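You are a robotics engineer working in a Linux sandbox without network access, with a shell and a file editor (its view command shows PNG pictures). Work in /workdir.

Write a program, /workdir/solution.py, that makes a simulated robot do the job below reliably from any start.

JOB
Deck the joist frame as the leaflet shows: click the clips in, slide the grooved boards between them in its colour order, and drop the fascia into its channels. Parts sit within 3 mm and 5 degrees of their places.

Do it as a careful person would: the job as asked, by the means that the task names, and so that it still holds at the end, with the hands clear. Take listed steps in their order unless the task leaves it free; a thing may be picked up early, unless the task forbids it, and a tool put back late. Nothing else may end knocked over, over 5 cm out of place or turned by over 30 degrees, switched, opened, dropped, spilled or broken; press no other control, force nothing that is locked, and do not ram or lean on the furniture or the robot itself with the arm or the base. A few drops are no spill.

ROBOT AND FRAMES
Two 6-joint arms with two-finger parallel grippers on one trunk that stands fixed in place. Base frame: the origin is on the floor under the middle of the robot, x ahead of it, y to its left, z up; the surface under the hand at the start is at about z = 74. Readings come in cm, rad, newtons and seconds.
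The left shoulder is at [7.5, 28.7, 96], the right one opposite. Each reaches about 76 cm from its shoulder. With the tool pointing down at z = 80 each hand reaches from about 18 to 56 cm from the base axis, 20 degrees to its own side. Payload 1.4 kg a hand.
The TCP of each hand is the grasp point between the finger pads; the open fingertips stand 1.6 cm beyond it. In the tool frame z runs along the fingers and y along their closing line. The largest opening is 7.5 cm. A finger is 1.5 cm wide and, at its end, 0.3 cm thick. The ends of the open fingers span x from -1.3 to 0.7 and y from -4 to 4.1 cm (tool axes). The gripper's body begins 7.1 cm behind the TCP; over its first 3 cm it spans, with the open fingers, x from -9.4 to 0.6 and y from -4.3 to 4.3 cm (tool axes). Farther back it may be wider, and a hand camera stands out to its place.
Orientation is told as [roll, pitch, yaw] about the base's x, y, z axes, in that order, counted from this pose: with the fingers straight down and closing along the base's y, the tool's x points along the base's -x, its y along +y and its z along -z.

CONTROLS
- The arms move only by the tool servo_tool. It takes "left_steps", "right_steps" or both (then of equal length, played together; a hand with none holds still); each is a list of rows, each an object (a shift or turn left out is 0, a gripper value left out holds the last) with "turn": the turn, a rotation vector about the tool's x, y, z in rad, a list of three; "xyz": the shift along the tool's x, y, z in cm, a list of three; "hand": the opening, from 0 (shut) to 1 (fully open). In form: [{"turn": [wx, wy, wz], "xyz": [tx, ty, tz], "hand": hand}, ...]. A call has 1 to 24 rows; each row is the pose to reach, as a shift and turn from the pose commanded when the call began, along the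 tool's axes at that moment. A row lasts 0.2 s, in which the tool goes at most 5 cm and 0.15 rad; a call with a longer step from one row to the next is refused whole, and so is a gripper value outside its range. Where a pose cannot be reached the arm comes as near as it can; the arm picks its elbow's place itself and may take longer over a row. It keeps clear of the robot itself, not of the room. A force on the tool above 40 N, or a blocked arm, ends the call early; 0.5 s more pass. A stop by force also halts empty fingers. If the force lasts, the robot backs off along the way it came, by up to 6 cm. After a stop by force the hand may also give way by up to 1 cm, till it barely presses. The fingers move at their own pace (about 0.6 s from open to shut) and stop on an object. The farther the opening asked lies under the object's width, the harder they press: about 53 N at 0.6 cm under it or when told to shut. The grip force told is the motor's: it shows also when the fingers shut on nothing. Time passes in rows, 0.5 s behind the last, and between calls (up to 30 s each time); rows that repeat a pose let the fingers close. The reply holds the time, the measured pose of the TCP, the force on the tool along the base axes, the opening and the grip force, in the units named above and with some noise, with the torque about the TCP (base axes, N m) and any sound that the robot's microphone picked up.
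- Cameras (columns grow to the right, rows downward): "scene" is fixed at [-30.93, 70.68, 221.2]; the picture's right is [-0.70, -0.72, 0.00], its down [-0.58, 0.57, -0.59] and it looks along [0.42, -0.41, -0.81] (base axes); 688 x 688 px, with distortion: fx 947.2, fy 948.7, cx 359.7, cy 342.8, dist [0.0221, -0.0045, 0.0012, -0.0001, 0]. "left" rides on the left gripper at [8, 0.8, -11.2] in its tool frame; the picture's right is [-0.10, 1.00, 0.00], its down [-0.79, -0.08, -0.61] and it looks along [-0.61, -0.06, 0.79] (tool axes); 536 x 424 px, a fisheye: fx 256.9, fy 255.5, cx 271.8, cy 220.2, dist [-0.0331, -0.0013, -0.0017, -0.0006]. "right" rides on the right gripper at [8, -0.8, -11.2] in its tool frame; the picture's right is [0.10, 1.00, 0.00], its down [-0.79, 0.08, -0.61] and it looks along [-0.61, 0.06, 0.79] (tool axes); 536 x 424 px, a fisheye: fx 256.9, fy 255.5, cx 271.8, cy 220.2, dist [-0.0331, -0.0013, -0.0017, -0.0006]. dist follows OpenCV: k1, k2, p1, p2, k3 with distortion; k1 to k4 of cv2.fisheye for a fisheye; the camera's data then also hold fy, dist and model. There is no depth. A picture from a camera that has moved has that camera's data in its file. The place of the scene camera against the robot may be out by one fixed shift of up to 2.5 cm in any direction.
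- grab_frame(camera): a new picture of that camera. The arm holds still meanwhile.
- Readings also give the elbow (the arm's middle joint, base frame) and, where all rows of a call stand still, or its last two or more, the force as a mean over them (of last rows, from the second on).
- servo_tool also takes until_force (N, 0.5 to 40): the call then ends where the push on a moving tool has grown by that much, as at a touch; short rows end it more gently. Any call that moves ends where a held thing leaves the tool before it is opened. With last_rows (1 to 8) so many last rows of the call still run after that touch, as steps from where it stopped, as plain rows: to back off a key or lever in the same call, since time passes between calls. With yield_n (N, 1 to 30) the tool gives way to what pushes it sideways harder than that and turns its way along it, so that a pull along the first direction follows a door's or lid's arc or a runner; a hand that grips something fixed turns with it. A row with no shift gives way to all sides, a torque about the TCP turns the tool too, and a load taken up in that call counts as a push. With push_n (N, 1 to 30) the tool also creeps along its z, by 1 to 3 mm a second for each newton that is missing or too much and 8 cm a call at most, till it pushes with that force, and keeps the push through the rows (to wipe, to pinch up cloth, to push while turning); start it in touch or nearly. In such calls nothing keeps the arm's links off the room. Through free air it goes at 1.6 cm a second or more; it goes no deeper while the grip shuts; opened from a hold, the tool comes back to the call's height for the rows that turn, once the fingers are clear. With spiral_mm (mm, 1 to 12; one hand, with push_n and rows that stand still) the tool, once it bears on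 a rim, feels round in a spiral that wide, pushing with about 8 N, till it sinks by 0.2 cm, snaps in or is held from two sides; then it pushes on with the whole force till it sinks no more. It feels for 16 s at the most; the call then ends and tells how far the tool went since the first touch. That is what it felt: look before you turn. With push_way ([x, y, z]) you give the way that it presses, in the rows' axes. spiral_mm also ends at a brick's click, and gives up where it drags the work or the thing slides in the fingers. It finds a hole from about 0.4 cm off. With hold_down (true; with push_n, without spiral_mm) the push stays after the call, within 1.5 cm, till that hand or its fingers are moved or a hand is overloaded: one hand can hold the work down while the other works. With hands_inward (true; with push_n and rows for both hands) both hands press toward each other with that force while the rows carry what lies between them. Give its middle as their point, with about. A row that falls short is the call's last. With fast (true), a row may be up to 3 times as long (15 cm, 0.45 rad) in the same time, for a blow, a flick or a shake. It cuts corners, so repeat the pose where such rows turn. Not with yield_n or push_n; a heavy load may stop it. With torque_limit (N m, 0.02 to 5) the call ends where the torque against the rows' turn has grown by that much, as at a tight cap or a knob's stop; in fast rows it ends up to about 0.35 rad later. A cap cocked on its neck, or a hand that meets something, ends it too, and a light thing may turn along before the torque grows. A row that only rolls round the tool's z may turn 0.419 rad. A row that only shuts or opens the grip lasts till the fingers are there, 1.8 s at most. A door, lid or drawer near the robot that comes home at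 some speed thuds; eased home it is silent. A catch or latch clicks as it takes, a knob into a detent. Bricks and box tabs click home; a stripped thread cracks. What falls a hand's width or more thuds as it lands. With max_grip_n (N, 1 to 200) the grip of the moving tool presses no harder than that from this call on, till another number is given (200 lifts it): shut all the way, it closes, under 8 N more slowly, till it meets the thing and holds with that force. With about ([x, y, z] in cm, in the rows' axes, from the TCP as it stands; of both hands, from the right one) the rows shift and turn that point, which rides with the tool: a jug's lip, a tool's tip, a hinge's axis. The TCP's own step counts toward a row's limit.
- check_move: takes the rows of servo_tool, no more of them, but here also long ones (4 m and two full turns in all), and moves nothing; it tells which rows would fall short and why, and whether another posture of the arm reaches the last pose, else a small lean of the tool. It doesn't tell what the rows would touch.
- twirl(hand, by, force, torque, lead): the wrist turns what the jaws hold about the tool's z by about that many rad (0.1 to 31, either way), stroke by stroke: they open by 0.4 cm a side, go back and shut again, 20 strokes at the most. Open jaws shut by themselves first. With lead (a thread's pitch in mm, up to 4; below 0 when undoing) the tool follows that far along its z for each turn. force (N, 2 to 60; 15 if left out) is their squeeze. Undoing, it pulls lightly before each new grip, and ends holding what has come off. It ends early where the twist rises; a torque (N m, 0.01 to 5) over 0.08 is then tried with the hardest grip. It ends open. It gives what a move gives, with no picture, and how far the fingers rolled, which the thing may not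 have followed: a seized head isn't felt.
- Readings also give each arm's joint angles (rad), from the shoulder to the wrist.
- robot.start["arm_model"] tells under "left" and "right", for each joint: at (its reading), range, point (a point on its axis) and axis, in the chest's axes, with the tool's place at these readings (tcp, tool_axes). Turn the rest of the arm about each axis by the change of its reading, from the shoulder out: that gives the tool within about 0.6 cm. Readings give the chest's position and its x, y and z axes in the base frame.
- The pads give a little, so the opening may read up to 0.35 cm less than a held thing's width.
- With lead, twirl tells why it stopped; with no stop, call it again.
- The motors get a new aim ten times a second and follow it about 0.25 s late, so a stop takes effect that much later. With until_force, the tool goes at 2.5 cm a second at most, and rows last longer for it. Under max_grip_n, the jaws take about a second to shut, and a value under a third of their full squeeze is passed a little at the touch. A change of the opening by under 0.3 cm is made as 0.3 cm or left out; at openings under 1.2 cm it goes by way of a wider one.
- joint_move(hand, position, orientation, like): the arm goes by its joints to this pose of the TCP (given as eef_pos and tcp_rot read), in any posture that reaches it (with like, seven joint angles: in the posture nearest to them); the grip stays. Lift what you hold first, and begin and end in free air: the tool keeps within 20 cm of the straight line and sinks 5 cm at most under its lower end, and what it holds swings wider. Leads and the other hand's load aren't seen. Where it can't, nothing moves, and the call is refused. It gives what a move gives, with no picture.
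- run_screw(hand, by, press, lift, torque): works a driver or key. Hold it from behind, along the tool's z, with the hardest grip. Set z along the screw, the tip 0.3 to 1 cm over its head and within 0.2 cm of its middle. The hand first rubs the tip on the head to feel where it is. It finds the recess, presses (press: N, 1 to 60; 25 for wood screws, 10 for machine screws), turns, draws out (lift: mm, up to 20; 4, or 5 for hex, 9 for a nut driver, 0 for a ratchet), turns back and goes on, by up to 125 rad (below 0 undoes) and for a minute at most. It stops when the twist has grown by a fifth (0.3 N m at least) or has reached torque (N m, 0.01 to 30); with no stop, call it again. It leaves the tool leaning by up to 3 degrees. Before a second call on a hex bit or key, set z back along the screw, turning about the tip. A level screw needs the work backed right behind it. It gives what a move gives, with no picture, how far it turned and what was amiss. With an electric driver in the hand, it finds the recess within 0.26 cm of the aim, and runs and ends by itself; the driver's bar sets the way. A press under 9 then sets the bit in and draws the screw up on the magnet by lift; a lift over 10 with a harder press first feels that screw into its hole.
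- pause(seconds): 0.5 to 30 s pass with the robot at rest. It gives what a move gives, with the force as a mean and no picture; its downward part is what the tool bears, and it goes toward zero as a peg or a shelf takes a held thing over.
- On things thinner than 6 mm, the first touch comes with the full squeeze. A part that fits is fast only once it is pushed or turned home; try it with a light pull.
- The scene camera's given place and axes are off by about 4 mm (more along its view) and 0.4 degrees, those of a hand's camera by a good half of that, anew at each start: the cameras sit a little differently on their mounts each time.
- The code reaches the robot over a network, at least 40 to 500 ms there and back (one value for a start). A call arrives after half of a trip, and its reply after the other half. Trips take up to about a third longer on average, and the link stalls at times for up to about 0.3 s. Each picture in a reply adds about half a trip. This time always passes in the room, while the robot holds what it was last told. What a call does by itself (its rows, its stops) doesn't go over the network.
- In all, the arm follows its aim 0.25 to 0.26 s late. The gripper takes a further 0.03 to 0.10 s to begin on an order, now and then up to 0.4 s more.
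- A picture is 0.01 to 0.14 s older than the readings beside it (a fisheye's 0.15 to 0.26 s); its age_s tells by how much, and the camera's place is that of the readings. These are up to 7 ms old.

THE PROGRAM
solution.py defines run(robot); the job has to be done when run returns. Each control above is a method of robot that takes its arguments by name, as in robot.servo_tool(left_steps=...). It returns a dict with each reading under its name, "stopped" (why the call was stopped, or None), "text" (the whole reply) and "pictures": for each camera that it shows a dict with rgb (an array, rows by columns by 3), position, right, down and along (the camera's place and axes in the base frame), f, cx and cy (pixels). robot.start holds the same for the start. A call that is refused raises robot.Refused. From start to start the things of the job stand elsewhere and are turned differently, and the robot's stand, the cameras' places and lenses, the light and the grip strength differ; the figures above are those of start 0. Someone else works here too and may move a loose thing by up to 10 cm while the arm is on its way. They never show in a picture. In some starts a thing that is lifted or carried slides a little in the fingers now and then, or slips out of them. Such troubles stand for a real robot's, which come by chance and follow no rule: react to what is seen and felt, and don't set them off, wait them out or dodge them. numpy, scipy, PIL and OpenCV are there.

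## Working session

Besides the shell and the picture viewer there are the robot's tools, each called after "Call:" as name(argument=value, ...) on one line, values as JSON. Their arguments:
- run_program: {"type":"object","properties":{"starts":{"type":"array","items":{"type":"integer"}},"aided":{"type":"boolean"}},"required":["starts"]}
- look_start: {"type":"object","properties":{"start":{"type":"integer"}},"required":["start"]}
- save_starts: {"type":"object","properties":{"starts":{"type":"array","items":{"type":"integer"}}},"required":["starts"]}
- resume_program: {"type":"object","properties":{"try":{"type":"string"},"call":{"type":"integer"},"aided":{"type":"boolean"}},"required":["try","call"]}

Start 0 reads:
time_s: 0.0
left_eef_pos: [26.23, 7.44, 99.01]
left_tcp_rot: [-0.008, 0.002, -0.004]
left_wrist_force: [-0.1, -0.2, -0.1]
left_wrist_torque: [0.01, 0.02, 0.0]
left_finger_gap: 7.5
left_gripper_force: 0.1
left_joint angles: [0.738, 0.234, 0.0, 1.524, 1.379, 1.564, 0.735]
left_elbow: [12.0, 24.51, 121.72]
right_eef_pos: [28.67, -17.06, 101.79]
right_tcp_rot: [0.01, -0.002, 0.0]
right_wrist_force: [-0.1, 1.1, 0.7]
right_wrist_torque: [-0.02, -0.01, 0.0]
right_finger_gap: 7.5
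right_gripper_force: 0.0
right_joint angles: [0.442, 0.11, 0.0, 1.559, 1.468, 1.562, 0.442]
right_elbow: [10.41, -27.89, 122.19]
chest position: [-0.0, -0.01, 95.99]
chest axes: [[1.0, 0.0, 0.0], [0.0, 1.0, 0.0], [0.0, 0.0, 1.0]]
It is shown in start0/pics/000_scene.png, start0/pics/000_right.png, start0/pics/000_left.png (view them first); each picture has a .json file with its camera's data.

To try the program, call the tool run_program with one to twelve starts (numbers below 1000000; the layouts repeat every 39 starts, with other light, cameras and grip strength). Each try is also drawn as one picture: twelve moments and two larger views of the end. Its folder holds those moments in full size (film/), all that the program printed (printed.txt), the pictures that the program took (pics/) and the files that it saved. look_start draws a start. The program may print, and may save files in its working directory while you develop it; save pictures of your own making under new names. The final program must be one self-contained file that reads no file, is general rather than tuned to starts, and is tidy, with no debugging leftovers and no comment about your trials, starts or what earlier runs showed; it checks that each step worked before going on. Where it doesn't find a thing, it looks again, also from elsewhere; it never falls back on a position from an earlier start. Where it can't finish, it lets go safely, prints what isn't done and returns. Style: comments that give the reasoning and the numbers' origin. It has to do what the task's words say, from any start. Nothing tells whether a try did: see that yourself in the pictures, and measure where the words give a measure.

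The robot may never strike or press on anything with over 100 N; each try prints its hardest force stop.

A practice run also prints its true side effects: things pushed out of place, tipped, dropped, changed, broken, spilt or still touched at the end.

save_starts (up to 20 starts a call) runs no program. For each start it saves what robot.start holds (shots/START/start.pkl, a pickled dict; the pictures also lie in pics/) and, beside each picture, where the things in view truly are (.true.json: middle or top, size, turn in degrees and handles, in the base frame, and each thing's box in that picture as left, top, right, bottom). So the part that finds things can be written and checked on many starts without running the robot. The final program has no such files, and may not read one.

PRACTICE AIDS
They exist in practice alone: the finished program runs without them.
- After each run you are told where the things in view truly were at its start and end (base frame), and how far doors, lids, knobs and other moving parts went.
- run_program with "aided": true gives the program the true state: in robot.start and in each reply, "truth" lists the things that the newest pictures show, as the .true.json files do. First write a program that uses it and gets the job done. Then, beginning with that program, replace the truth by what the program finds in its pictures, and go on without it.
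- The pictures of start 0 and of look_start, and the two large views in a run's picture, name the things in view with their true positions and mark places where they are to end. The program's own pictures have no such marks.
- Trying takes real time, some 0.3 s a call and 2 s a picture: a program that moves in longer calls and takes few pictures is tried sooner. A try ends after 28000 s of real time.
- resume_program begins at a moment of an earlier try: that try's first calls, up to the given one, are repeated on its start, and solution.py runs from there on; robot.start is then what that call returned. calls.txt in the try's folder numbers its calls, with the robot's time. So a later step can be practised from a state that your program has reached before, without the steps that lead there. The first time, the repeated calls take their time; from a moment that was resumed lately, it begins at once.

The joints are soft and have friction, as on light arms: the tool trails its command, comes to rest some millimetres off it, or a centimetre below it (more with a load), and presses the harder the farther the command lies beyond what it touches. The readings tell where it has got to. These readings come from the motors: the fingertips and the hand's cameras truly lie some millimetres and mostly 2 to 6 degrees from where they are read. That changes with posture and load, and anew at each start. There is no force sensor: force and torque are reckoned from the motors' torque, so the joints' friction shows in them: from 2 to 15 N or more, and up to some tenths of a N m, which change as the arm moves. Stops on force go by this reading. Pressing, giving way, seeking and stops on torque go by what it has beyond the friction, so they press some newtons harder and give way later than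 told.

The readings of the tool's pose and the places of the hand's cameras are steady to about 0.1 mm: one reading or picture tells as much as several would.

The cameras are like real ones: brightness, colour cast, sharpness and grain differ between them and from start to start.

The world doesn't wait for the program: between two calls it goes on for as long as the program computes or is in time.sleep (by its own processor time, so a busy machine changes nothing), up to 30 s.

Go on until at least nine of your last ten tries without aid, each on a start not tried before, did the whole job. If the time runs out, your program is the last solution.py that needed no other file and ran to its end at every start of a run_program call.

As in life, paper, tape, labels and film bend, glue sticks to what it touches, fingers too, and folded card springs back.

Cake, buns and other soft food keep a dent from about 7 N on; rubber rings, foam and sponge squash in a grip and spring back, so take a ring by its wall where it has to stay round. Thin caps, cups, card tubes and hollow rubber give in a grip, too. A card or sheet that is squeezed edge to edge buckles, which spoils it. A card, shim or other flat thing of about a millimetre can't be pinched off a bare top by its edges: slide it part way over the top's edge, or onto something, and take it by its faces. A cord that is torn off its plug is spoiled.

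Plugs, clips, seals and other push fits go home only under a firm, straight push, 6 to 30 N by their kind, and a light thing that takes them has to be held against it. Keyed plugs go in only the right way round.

```bash
cd /workdir; ls -laR . | head -50; cat start0/pics/*.json; nproc; free -g; python -V; pip list 2>/dev/null
```

```text
.:
total 16
drwxr-xr-x  4 agent agent 4096 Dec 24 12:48 .
drwxr-xr-x 22 root  root  4096 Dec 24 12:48 ..
drwxr-xr-x  2 agent agent 4096 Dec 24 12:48 pics
drwxr-xr-x  3 agent agent 4096 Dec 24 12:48 start0

./pics:
total 8
drwxr-xr-x 2 agent agent 4096 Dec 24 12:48 .
drwxr-xr-x 4 agent agent 4096 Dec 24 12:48 ..

./start0:
total 12
drwxr-xr-x 3 agent agent 4096 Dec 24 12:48 .
drwxr-xr-x 4 agent agent 4096 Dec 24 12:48 ..
drwxr-xr-x 2 agent agent 4096 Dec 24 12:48 pics

./start0/pics:
total 1296
drwxr-xr-x 2 agent agent   4096 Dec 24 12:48 .
drwxr-xr-x 3 agent agent   4096 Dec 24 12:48 ..
-rw-r--r-- 1 agent agent    275 Jan  1  1970 000_left.json
-rw-r--r-- 1 agent agent 293316 Jan  1  1970 000_left.png
-rw-r--r-- 1 agent agent    276 Jan  1  1970 000_right.json
-rw-r--r-- 1 agent agent 317490 Jan  1  1970 000_right.png
-rw-r--r-- 1 agent agent    275 Jan  1  1970 000_scene.json
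-rw-r--r-- 1 agent agent 689607 Jan  1  1970 000_scene.png
{"position": [18.29, 8.29, 110.21], "right": [0.1011, 0.9948, -0.0101], "down": [0.7876, -0.0738, 0.6118], "along": [0.6079, -0.0698, -0.791], "f": 256.9, "cx": 271.8, "cy": 220.2, "fy": 255.5, "dist": [-0.0331, -0.0013, -0.0017, -0.0006], "model": "fisheye", "age_s": 0.229}{"position": [20.63, -17.93, 113.02], "right": [-0.0962, 0.9954, 0.0084], "down": [0.7865, 0.0709, 0.6135], "along": [0.6101, 0.0657, -0.7896], "f": 256.9, "cx": 271.8, "cy": 220.2, "fy": 255.5, "dist": [-0.0331, -0.0013, -0.0017, -0.0006], "model": "fisheye", "age_s": 0.219}{"position": [-30.93, 70.68, 221.2], "right": [-0.6989, -0.7153, 0.0], "down": [-0.5785, 0.5652, -0.5881], "along": [0.4206, -0.411, -0.8088], "f": 947.2, "cx": 359.7, "cy": 342.8, "fy": 948.7, "dist": [0.0221, -0.0045, 0.0012, -0.0001, 0], "model": "radial", "age_s": 0.068}2
               total        used        free      shared  buff/cache   available
Mem:               3           0           3           0           0           3
Swap:              0           0           0
Python 3.13.15
```

View /workdir/start0/pics/000_scene.png

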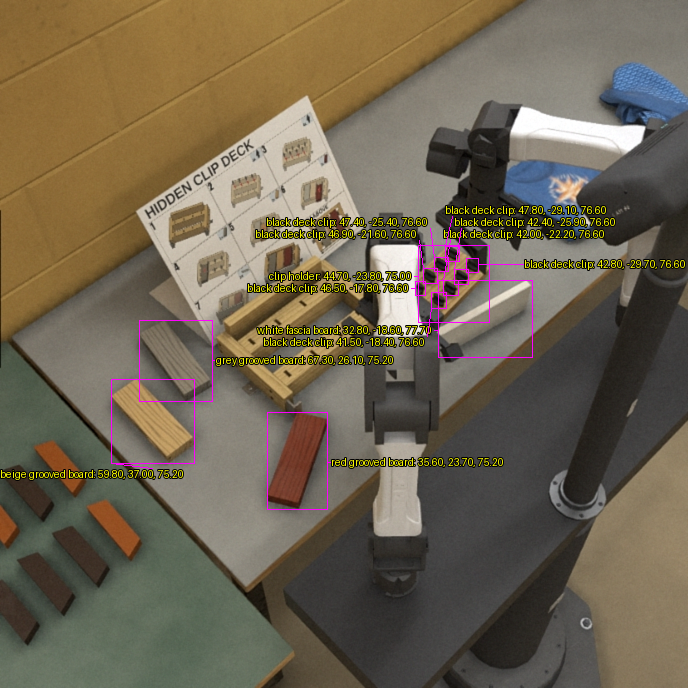

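View /workdir/start0/pics/000_right.png

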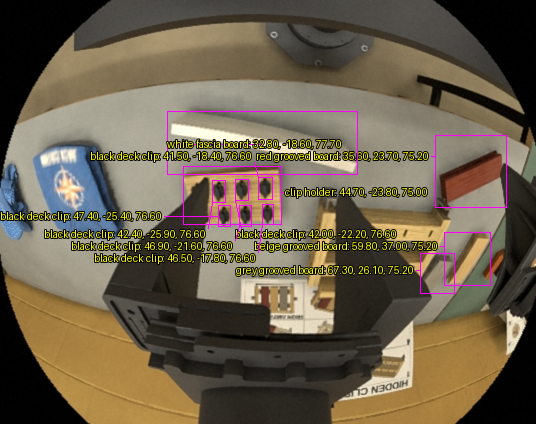

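View /workdir/start0/pics/000_left.png

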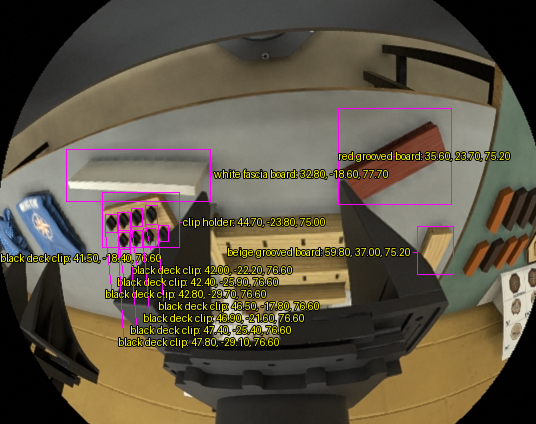

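Call:
save_starts(starts=[0,1,2,3,4,5,6,7,8,9,10,11])

```text
shots/0: start.pkl, pics/000_scene.true.json, pics/000_right.true.json, pics/000_left.true.json
shots/1: start.pkl, pics/000_scene.true.json, pics/000_right.true.json, pics/000_left.true.json
shots/2: start.pkl, pics/000_scene.true.json, pics/000_right.true.json, pics/000_left.true.json
shots/3: start.pkl, pics/000_scene.true.json, pics/000_right.true.json, pics/000_left.true.json
shots/4: start.pkl, pics/000_scene.true.json, pics/000_right.true.json, pics/000_left.true.json
shots/5: start.pkl, pics/000_scene.true.json, pics/000_right.true.json, pics/000_left.true.json
shots/6: start.pkl, pics/000_scene.true.json, pics/000_right.true.json, pics/000_left.true.json
shots/7: start.pkl, pics/000_scene.true.json, pics/000_right.true.json, pics/000_left.true.json
shots/8: start.pkl, pics/000_scene.true.json, pics/000_right.true.json, pics/000_left.true.json
shots/9: start.pkl, pics/000_scene.true.json, pics/000_right.true.json, pics/000_left.true.json
shots/10: start.pkl, pics/000_scene.true.json, pics/000_right.true.json, pics/000_left.true.json
shots/11: start.pkl, pics/000_scene.true.json, pics/000_right.true.json, pics/000_left.true.json
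```

```bash
cd /workdir; ls -R shots/0; cat shots/0/pics/000_scene.true.json; echo; python -c "
import pickle,pprint
d=pickle.load(open('shots/0/start.pkl','rb'))
for k,v in d.items():
    if k=='pictures':
        for c,p in v.items(): print(c,{a:(b if a!='rgb' else b.shape) for a,b in p.items()})
    else: print(k); pprint.pprint(v,width=200)
"; python -c "
import cv2,numpy,scipy,PIL; print(cv2.__version__,numpy.__version__,scipy.__version__,PIL.__version__)
import matplotlib"
```

```text
shots/0:
pics
start.pkl

shots/0/pics:
000_left.json
000_left.png
000_left.true.json
000_right.json
000_right.png
000_right.true.json
000_scene.json
000_scene.png
000_scene.true.json
{"time_s": 0.0, "things": [{"name": "grey grooved board", "centre": [67.3, 26.1, 75.2], "size": [5.6, 17.0, 2.5], "yaw": -98.0, "tilt": 0, "foot_top_z": [74.0, 76.5], "box": [139, 320, 212, 401]}, {"name": "beige grooved board", "centre": [59.8, 37.0, 75.2], "size": [5.6, 17.0, 2.5], "yaw": -91.0, "tilt": 0, "foot_top_z": [74.0, 76.5], "box": [111, 379, 194, 463]}, {"name": "red grooved board", "centre": [35.6, 23.7, 75.2], "size": [5.6, 17.0, 2.5], "yaw": 30.0, "tilt": 0, "foot_top_z": [74.0, 76.5], "box": [267, 412, 327, 509]}, {"name": "white fascia board", "centre": [32.8, -18.6, 77.7], "size": [25.6, 1.6, 7.5], "yaw": -101.0, "tilt": 0, "foot_top_z": [74.0, 81.5], "box": [438, 280, 532, 357]}, {"name": "black deck clip", "centre": [41.5, -18.4, 76.6], "size": [1.9, 2.6, 3.7], "yaw": -84.0, "tilt": 0, "foot_top_z": [74.8, 78.4], "box": [431, 292, 446, 308]}, {"name": "black deck clip", "centre": [42.0, -22.2, 76.6], "size": [1.9, 2.6, 3.7], "yaw": -84.0, "tilt": 0, "foot_top_z": [74.8, 78.4], "box": [443, 280, 458, 295]}, {"name": "black deck clip", "centre": [42.4, -25.9, 76.6], "size": [1.9, 2.6,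 3.7], "yaw": -84.0, "tilt": 0, "foot_top_z": [74.8, 78.4], "box": [454, 269, 468, 284]}, {"name": "black deck clip", "centre": [42.8, -29.7, 76.6], "size": [1.9, 2.6, 3.7], "yaw": -84.0, "tilt": 0, "foot_top_z": [74.8, 78.4], "box": [466, 258, 478, 272]}, {"name": "black deck clip", "centre": [46.5, -17.8, 76.6], "size": [1.9, 2.6, 3.7], "yaw": -84.0, "tilt": 0, "foot_top_z": [74.8, 78.4], "box": [415, 281, 425, 295]}, {"name": "black deck clip", "centre": [46.9, -21.6, 76.6], "size": [1.9, 2.6, 3.7], "yaw": -84.0, "tilt": 0, "foot_top_z": [74.8, 78.4], "box": [423, 268, 437, 283]}, {"name": "black deck clip", "centre": [47.4, -25.4, 76.6], "size": [1.9, 2.6, 3.7], "yaw": -84.0, "tilt": 0, "foot_top_z": [74.8, 78.4], "box": [434, 257, 448, 271]}, {"name": "black deck clip", "centre": [47.8, -29.1, 76.6], "size": [1.9, 2.6, 3.7], "yaw": -84.0, "tilt": 0, "foot_top_z": [74.8, 78.4], "box": [445, 246, 459, 261]}, {"name": "clip holder", "centre": [44.7, -23.8, 75.0], "size": [16.0, 10.0, 2.0], "yaw": -84.0, "tilt": 0, "foot_top_z": [74.0, 76.0], "box": [418, 245, 489, 322]}]}
stopped
None
text
('time_s: 0.0\n'
 'left_eef_pos: [26.23, 7.44, 99.01]\n'
 'left_tcp_rot: [-0.008, 0.002, -0.004]\n'
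 'left_wrist_force: [-0.1, -0.2, -0.1]\n'
 'left_wrist_torque: [0.01, 0.02, 0.0]\n'
 'left_finger_gap: 7.5\n'
 'left_gripper_force: 0.1\n'
 'left_joint angles: [0.738, 0.234, 0.0, 1.524, 1.379, 1.564, 0.735]\n'
 'left_elbow: [12.0, 24.51, 121.72]\n'
 'right_eef_pos: [28.67, -17.06, 101.79]\n'
 'right_tcp_rot: [0.01, -0.002, 0.0]\n'
 'right_wrist_force: [-0.1, 1.1, 0.7]\n'
 'right_wrist_torque: [-0.02, -0.01, 0.0]\n'
 'right_finger_gap: 7.5\n'
 'right_gripper_force: 0.0\n'
 'right_joint angles: [0.442, 0.11, 0.0, 1.559, 1.468, 1.562, 0.442]\n'
 'right_elbow: [10.41, -27.89, 122.19]\n'
 'chest position: [-0.0, -0.01, 95.99]\n'
 'chest axes: [[1.0, 0.0, 0.0], [0.0, 1.0, 0.0], [0.0, 0.0, 1.0]]')
time_s
0.0
left_eef_pos
[26.23, 7.44, 99.01]
left_tcp_rot
[-0.008, 0.002, -0.004]
left_wrist_force
[-0.1, -0.2, -0.1]
left_wrist_torque
[0.01, 0.02, 0.0]
left_finger_gap
7.5
left_gripper_force
0.1
left_joint angles
[0.738, 0.234, 0.0, 1.524, 1.379, 1.564, 0.735]
left_elbow
[12.0, 24.51, 121.72]
right_eef_pos
[28.67, -17.06, 101.79]
right_tcp_rot
[0.01, -0.002, 0.0]
right_wrist_force
[-0.1, 1.1, 0.7]
right_wrist_torque
[-0.02, -0.01, 0.0]
right_finger_gap
7.5
right_gripper_force
0.0
right_joint angles
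[0.442, 0.11, 0.0, 1.559, 1.468, 1.562, 0.442]
right_elbow
[10.41, -27.89, 122.19]
chest position
[-0.0, -0.01, 95.99]
chest axes
[[1.0, 0.0, 0.0], [0.0, 1.0, 0.0], [0.0, 0.0, 1.0]]
scene {'position': array([-30.93,  70.68, 221.2 ]), 'right': array([-0.6989, -0.7153,  0.    ]), 'down': array([-0.5785,  0.5652, -0.5881]), 'along': array([ 0.4206, -0.411 , -0.8088]), 'f': 947.2, 'cx': 359.7, 'cy': 342.8, 'fy': 948.7, 'dist': array([ 0.0221, -0.0045,  0.0012, -0.0001,  0.    ]), 'model': 'radial', 'age_s': 0.068, 'rgb': (688, 688, 3)}
right {'position': array([ 20.63, -17.93, 113.02]), 'right': array([-0.0962,  0.9954,  0.0084]), 'down': array([0.7865, 0.0709, 0.6135]), 'along': array([ 0.6101,  0.0657, -0.7896]), 'f': 256.9, 'cx': 271.8, 'cy': 220.2, 'fy': 255.5, 'dist': array([-0.0331, -0.0013, -0.0017, -0.0006]), 'model': 'fisheye', 'age_s': 0.219, 'rgb': (424, 536, 3)}
left {'position': array([ 18.29,   8.29, 110.21]), 'right': array([ 0.1011,  0.9948, -0.0101]), 'down': array([ 0.7876, -0.0738,  0.6118]), 'along': array([ 0.6079, -0.0698, -0.791 ]), 'f': 256.9, 'cx': 271.8, 'cy': 220.2, 'fy': 255.5, 'dist': array([-0.0331, -0.0013, -0.0017, -0.0006]), 'model': 'fisheye', 'age_s': 0.229, 'rgb': (424, 536, 3)}
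arm_model
{'left': {'at': [0.73845, 0.23353, 0.0, 1.52367, 1.37951, 1.56399, 0.73566],
          'axis': [[0.0, 0.0, -1.0], [0.6731, 0.7395, 0.0], [0.0, 0.0, 0.0], [0.6731, 0.7395, 0.0], [0.6731, 0.7395, 0.0], [0.7395, -0.6731, 0.0048], [0.0011, 0.0083, 1.0]],
          'point': [[6.0, 30.0, -4.09], [7.48, 28.65, 0.0], [7.48, 28.65, 0.0], [12.0, 24.54, 25.68], [30.62, 7.58, 27.04], [33.57, 4.9, 19.66], [30.65, 7.53, 16.11]],
          'range': [[-2.58309, 3.01942], [-1.53589, 2.05949], [0.0, 0.0], [0.03491, 3.05433], [-1.53589, 1.53589], [0.03491, 3.10669], [-2.05949, 2.05949]],
          'slides': [False, False, False, False, False, False, False],
          'tcp': [26.23, 7.44, 3.01],
          'tool_axes': [[-1.0, 0.0028, 0.0011], [0.0028, 1.0, -0.0083], [-0.0011, -0.0083, -1.0]]},
 'right': {'at': [0.44104, 0.11013, 0.0, 1.55788, 1.46817, 1.56224, 0.44157],
           'axis': [[0.0, 0.0, 1.0], [-0.4268, 0.9043, 0.0], [0.0, 0.0, 0.0], [-0.4268, 0.9043, 0.0], [-0.4268, 0.9043, 0.0], [-0.9043, -0.4268, -0.0054], [0.0012, 0.01, -1.0]],
           'point': [[6.0, -30.0, -4.09], [7.81, -29.14, 0.0], [7.81, -29.14, 0.0], [10.43, -27.9, 26.24], [33.01, -17.25, 29.83], [36.62, -15.55, 22.45], [33.05, -17.2, 18.9]],
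           'range': [[-2.58309, 3.01942], [-1.53589, 2.05949], [0.0, 0.0], [0.03491, 3.05433], [-1.53589, 1.53589], [0.03491, 3.10669], [-2.05949, 2.05949]],
           'slides': [False, False, False, False, False, False, False],
           'tcp': [28.67, -17.06, 5.8],
           'tool_axes': [[-1.0, 0.0007, -0.0012], [0.0006, 1.0, 0.01], [0.0012, 0.01, -1.0]]}}
4.12.0 2.3.5 1.16.1 12.3.0Traceback (most recent call last):
  File "<string>", line 3, in <module>
    import matplotlib
ModuleNotFoundError: No module named 'matplotlib'
```

```bash
cd /workdir; mkdir -p v; python -c "
from PIL import Image
ims=[Image.open(f'shots/{i}/pics/000_scene.png').convert('RGB') for i in range(12)]
for k in range(3):
    W=Image.new('RGB',(688*2,688*2))
    for j in range(4): W.paste(ims[k*4+j],((j%2)*688,(j//2)*688))
    W.save(f'v/sc{k}.png')
ims[0].crop((120,80,400,430)).resize((1120,1400),Image.LANCZOS).save('v/z.png')
"
```

```text
(no output)
```

View /workdir/v/z.png

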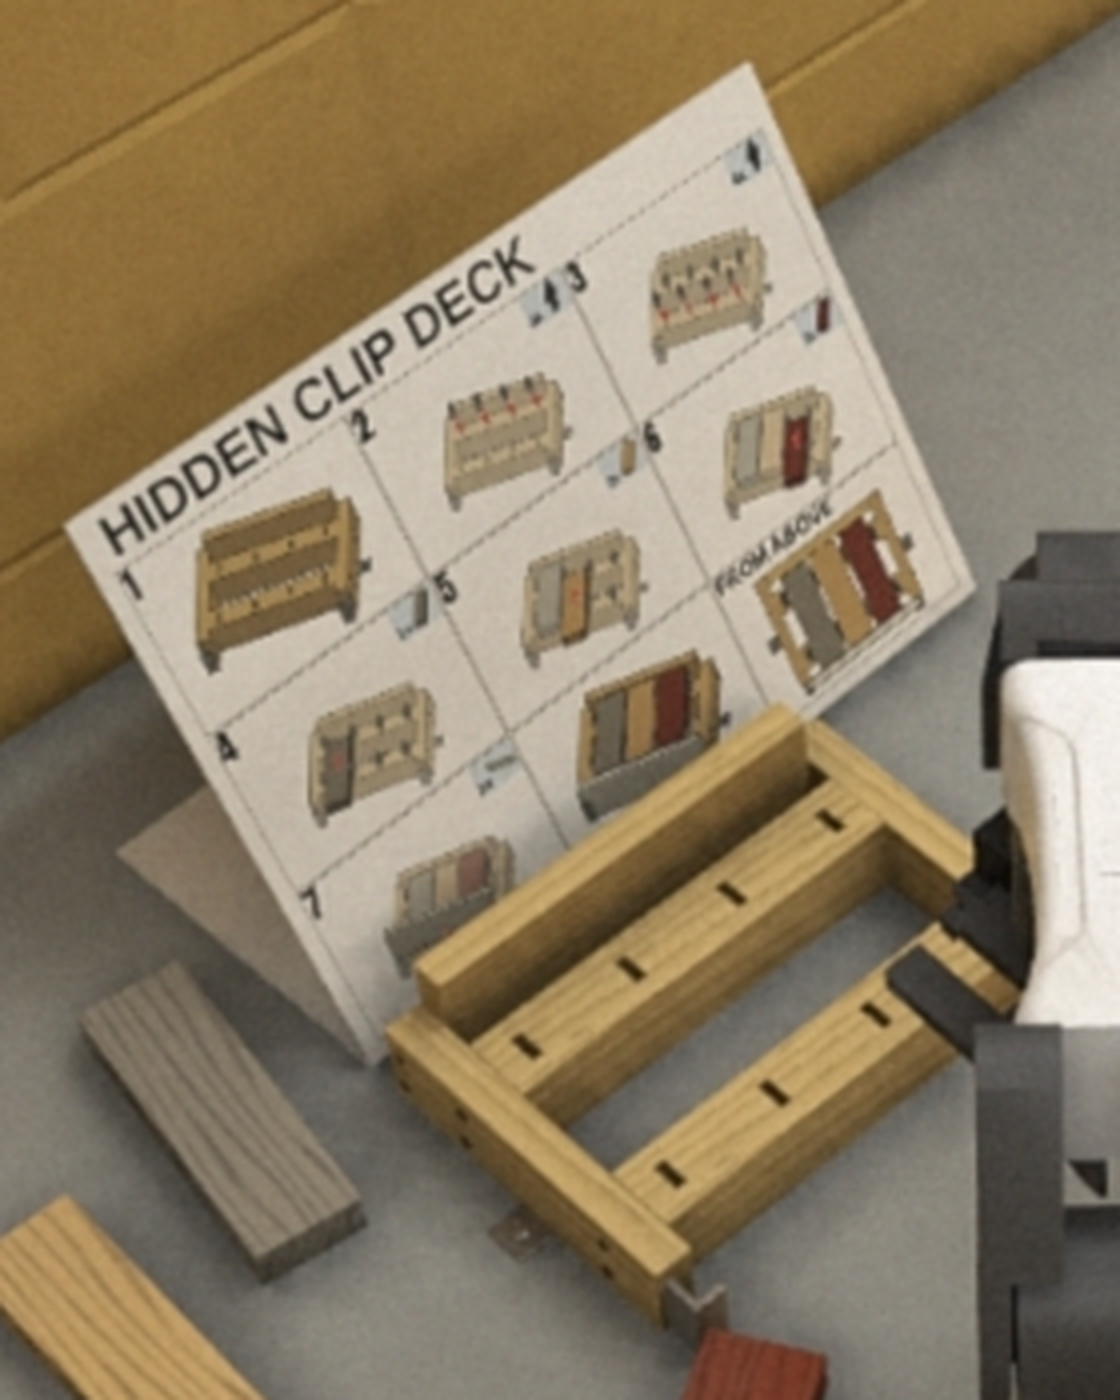

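View /workdir/v/sc0.png

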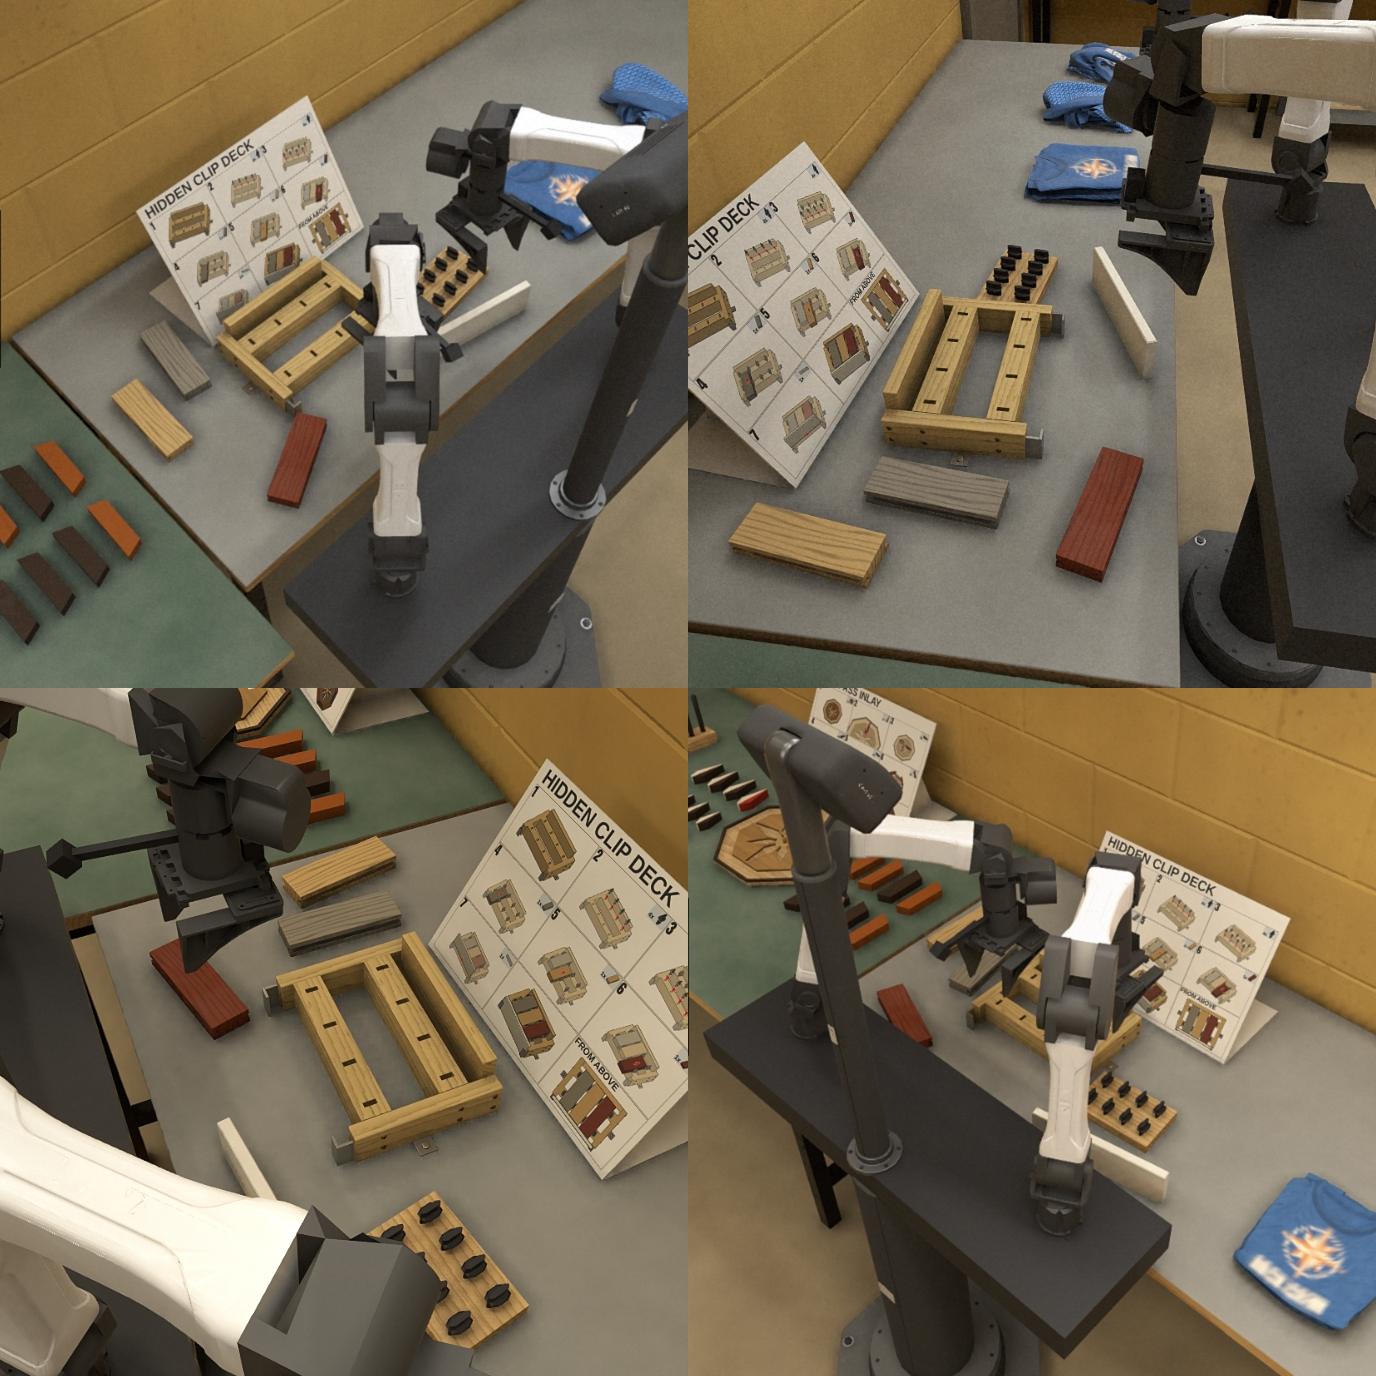

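View /workdir/v/sc1.png

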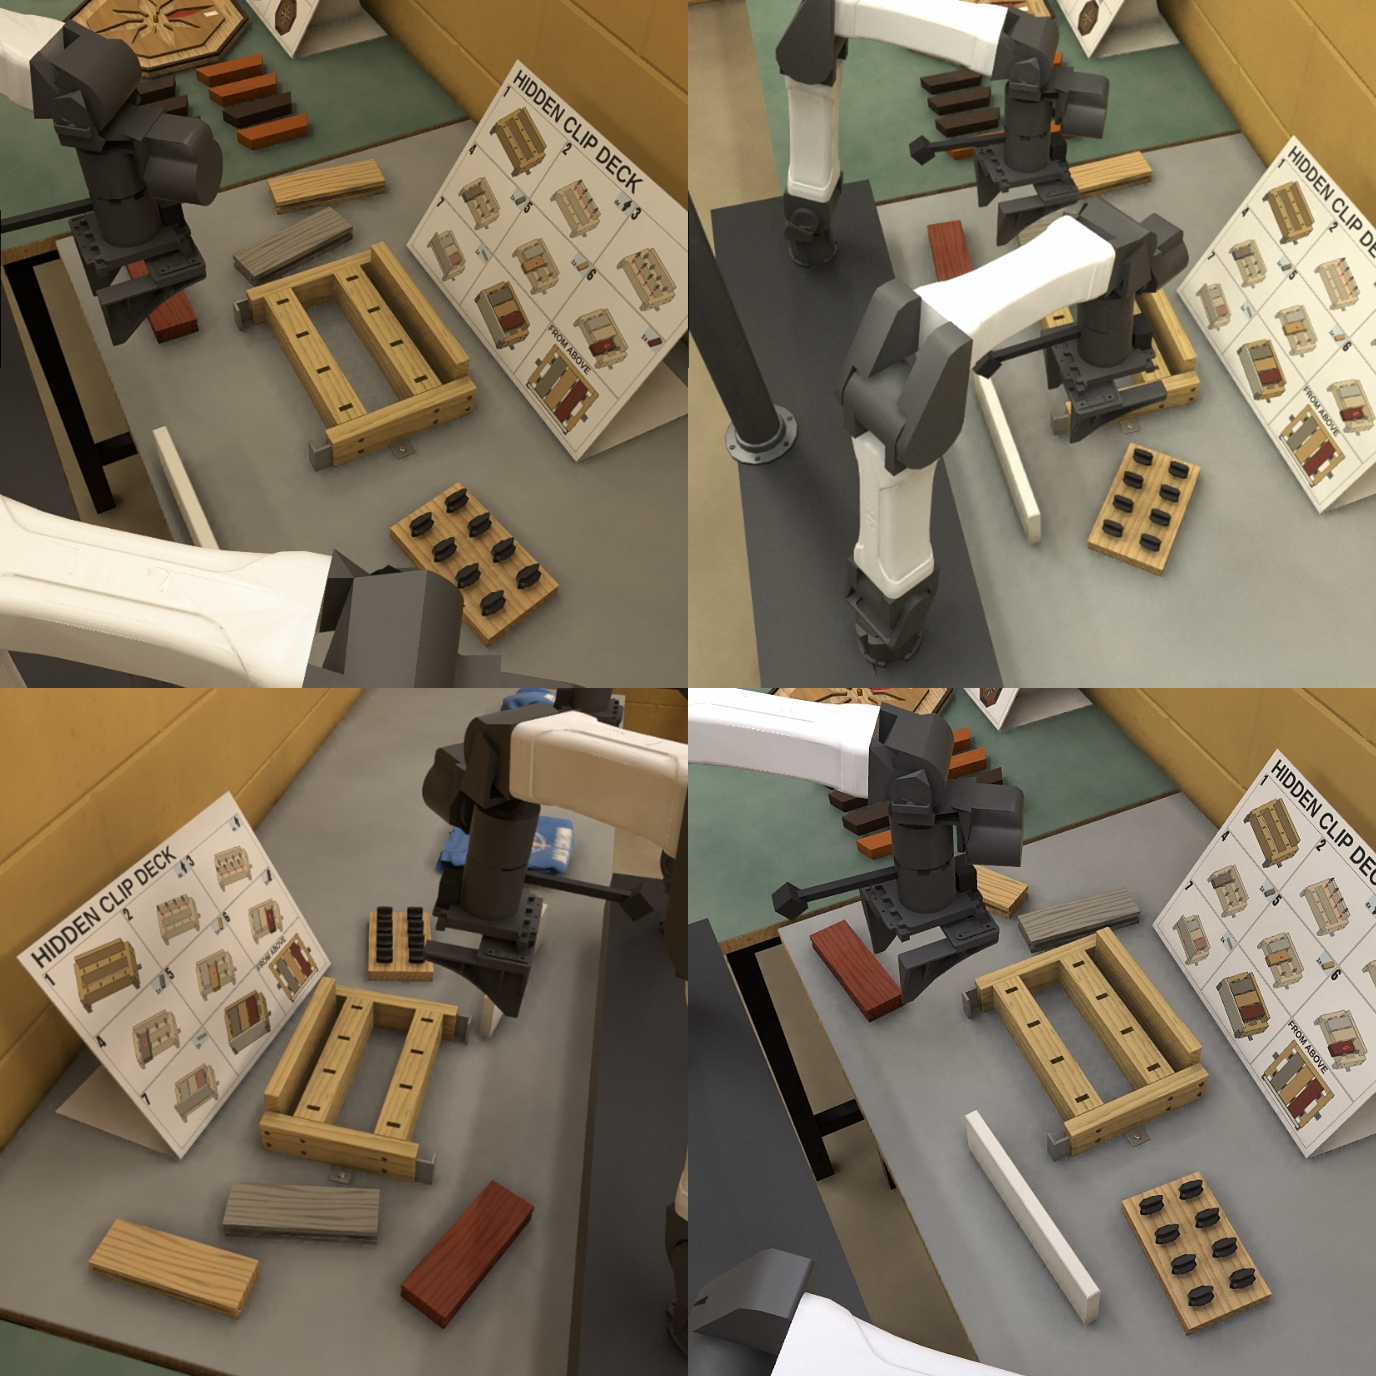

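View /workdir/v/sc2.png

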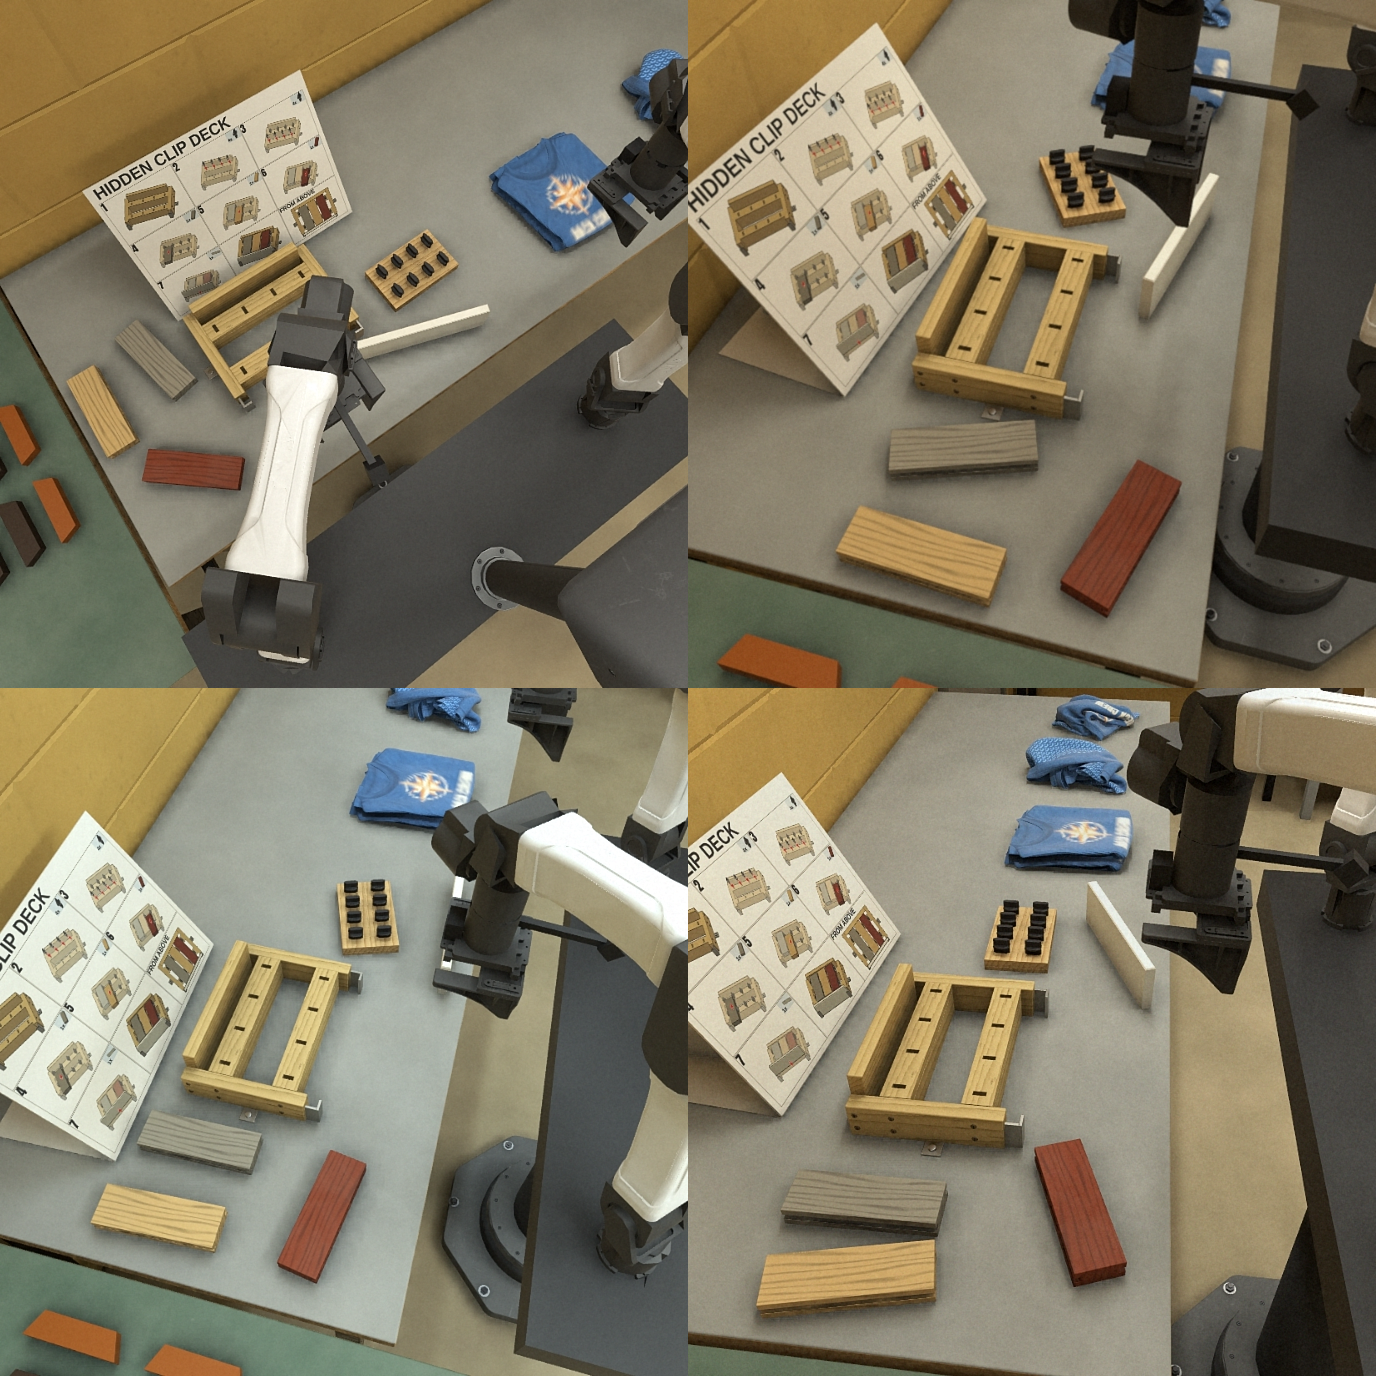

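Call:
save_starts(starts=[12,13,14,15,16,17,18,19,20,21,22,23,24,25,26,27,28,29,30,31])

```text
shots/12: start.pkl, pics/000_scene.true.json, pics/000_right.true.json, pics/000_left.true.json
shots/13: start.pkl, pics/000_scene.true.json, pics/000_right.true.json, pics/000_left.true.json
shots/14: start.pkl, pics/000_scene.true.json, pics/000_right.true.json, pics/000_left.true.json
shots/15: start.pkl, pics/000_scene.true.json, pics/000_right.true.json, pics/000_left.true.json
shots/16: start.pkl, pics/000_scene.true.json, pics/000_right.true.json, pics/000_left.true.json
shots/17: start.pkl, pics/000_scene.true.json, pics/000_right.true.json, pics/000_left.true.json
shots/18: start.pkl, pics/000_scene.true.json, pics/000_right.true.json, pics/000_left.true.json
shots/19: start.pkl, pics/000_scene.true.json, pics/000_right.true.json, pics/000_left.true.json
shots/20: start.pkl, pics/000_scene.true.json, pics/000_right.true.json, pics/000_left.true.json
shots/21: start.pkl, pics/000_scene.true.json, pics/000_right.true.json, pics/000_left.true.json
shots/22: start.pkl, pics/000_scene.true.json, pics/000_right.true.json, pics/000_left.true.json
shots/23: start.pkl, pics/000_scene.true.json, pics/000_right.true.json, pics/000_left.true.json
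shots/24: start.pkl, pics/000_scene.true.json, pics/000_right.true.json, pics/000_left.true.json
shots/25: start.pkl, pics/000_scene.true.json, pics/000_right.true.json, pics/000_left.true.json
shots/26: start.pkl, pics/000_scene.true.json, pics/000_right.true.json, pics/000_left.true.json
shots/27: start.pkl, pics/000_scene.true.json, pics/000_right.true.json, pics/000_left.true.json
shots/28: start.pkl, pics/000_scene.true.json, pics/000_right.true.json, pics/000_left.true.json
shots/29: start.pkl, pics/000_scene.true.json, pics/000_right.true.json, pics/000_left.true.json
shots/30: start.pkl, pics/000_scene.true.json, pics/000_right.true.json, pics/000_left.true.json
shots/31: start.pkl, pics/000_scene.true.json, pics/000_right.true.json, pics/000_left.true.json
```

Call:
save_starts(starts=[32,33,34,35,36,37,38,39,40,41])

```text
shots/32: start.pkl, pics/000_scene.true.json, pics/000_right.true.json, pics/000_left.true.json
shots/33: start.pkl, pics/000_scene.true.json, pics/000_right.true.json, pics/000_left.true.json
shots/34: start.pkl, pics/000_scene.true.json, pics/000_right.true.json, pics/000_left.true.json
shots/35: start.pkl, pics/000_scene.true.json, pics/000_right.true.json, pics/000_left.true.json
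shots/36: start.pkl, pics/000_scene.true.json, pics/000_right.true.json, pics/000_left.true.json
shots/37: start.pkl, pics/000_scene.true.json, pics/000_right.true.json, pics/000_left.true.json
shots/38: start.pkl, pics/000_scene.true.json, pics/000_right.true.json, pics/000_left.true.json
shots/39: start.pkl, pics/000_scene.true.json, pics/000_right.true.json, pics/000_left.true.json
shots/40: start.pkl, pics/000_scene.true.json, pics/000_right.true.json, pics/000_left.true.json
shots/41: start.pkl, pics/000_scene.true.json, pics/000_right.true.json, pics/000_left.true.json
```

Call:
look_start(start=4)

```text
time_s: 0.0
left_eef_pos: [25.88, 8.51, 99.02]
left_tcp_rot: [-0.007, 0.002, -0.005]
left_wrist_force: [1.1, -0.3, 0.0]
left_wrist_torque: [-0.04, 0.01, 0.01]
left_finger_gap: 7.5
left_gripper_force: 0.1
left_joint angles: [0.721, 0.195, 0.0, 1.571, 1.372, 1.566, 0.717]
left_elbow: [11.41, 25.29, 121.9]
right_eef_pos: [25.51, -46.97, 102.02]
right_tcp_rot: [-0.024, 0.0, -0.005]
right_wrist_force: [-0.5, 0.3, 0.7]
right_wrist_torque: [0.02, -0.03, 0.03]
right_finger_gap: 7.5
right_gripper_force: 0.0
right_joint angles: [-0.606, 0.077, 0.0, 1.587, 1.464, 1.59, -0.602]
right_elbow: [9.29, -32.3, 122.3]
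chest position: [0.01, 0.01, 95.99]
chest axes: [[1.0, 0.0, 0.0], [0.0, 1.0, 0.0], [0.0, 0.0, 1.0]]
pictures: runs/004_start4/pics/000_scene.png, runs/004_start4/pics/000_right.png, runs/004_start4/pics/000_left.png
```

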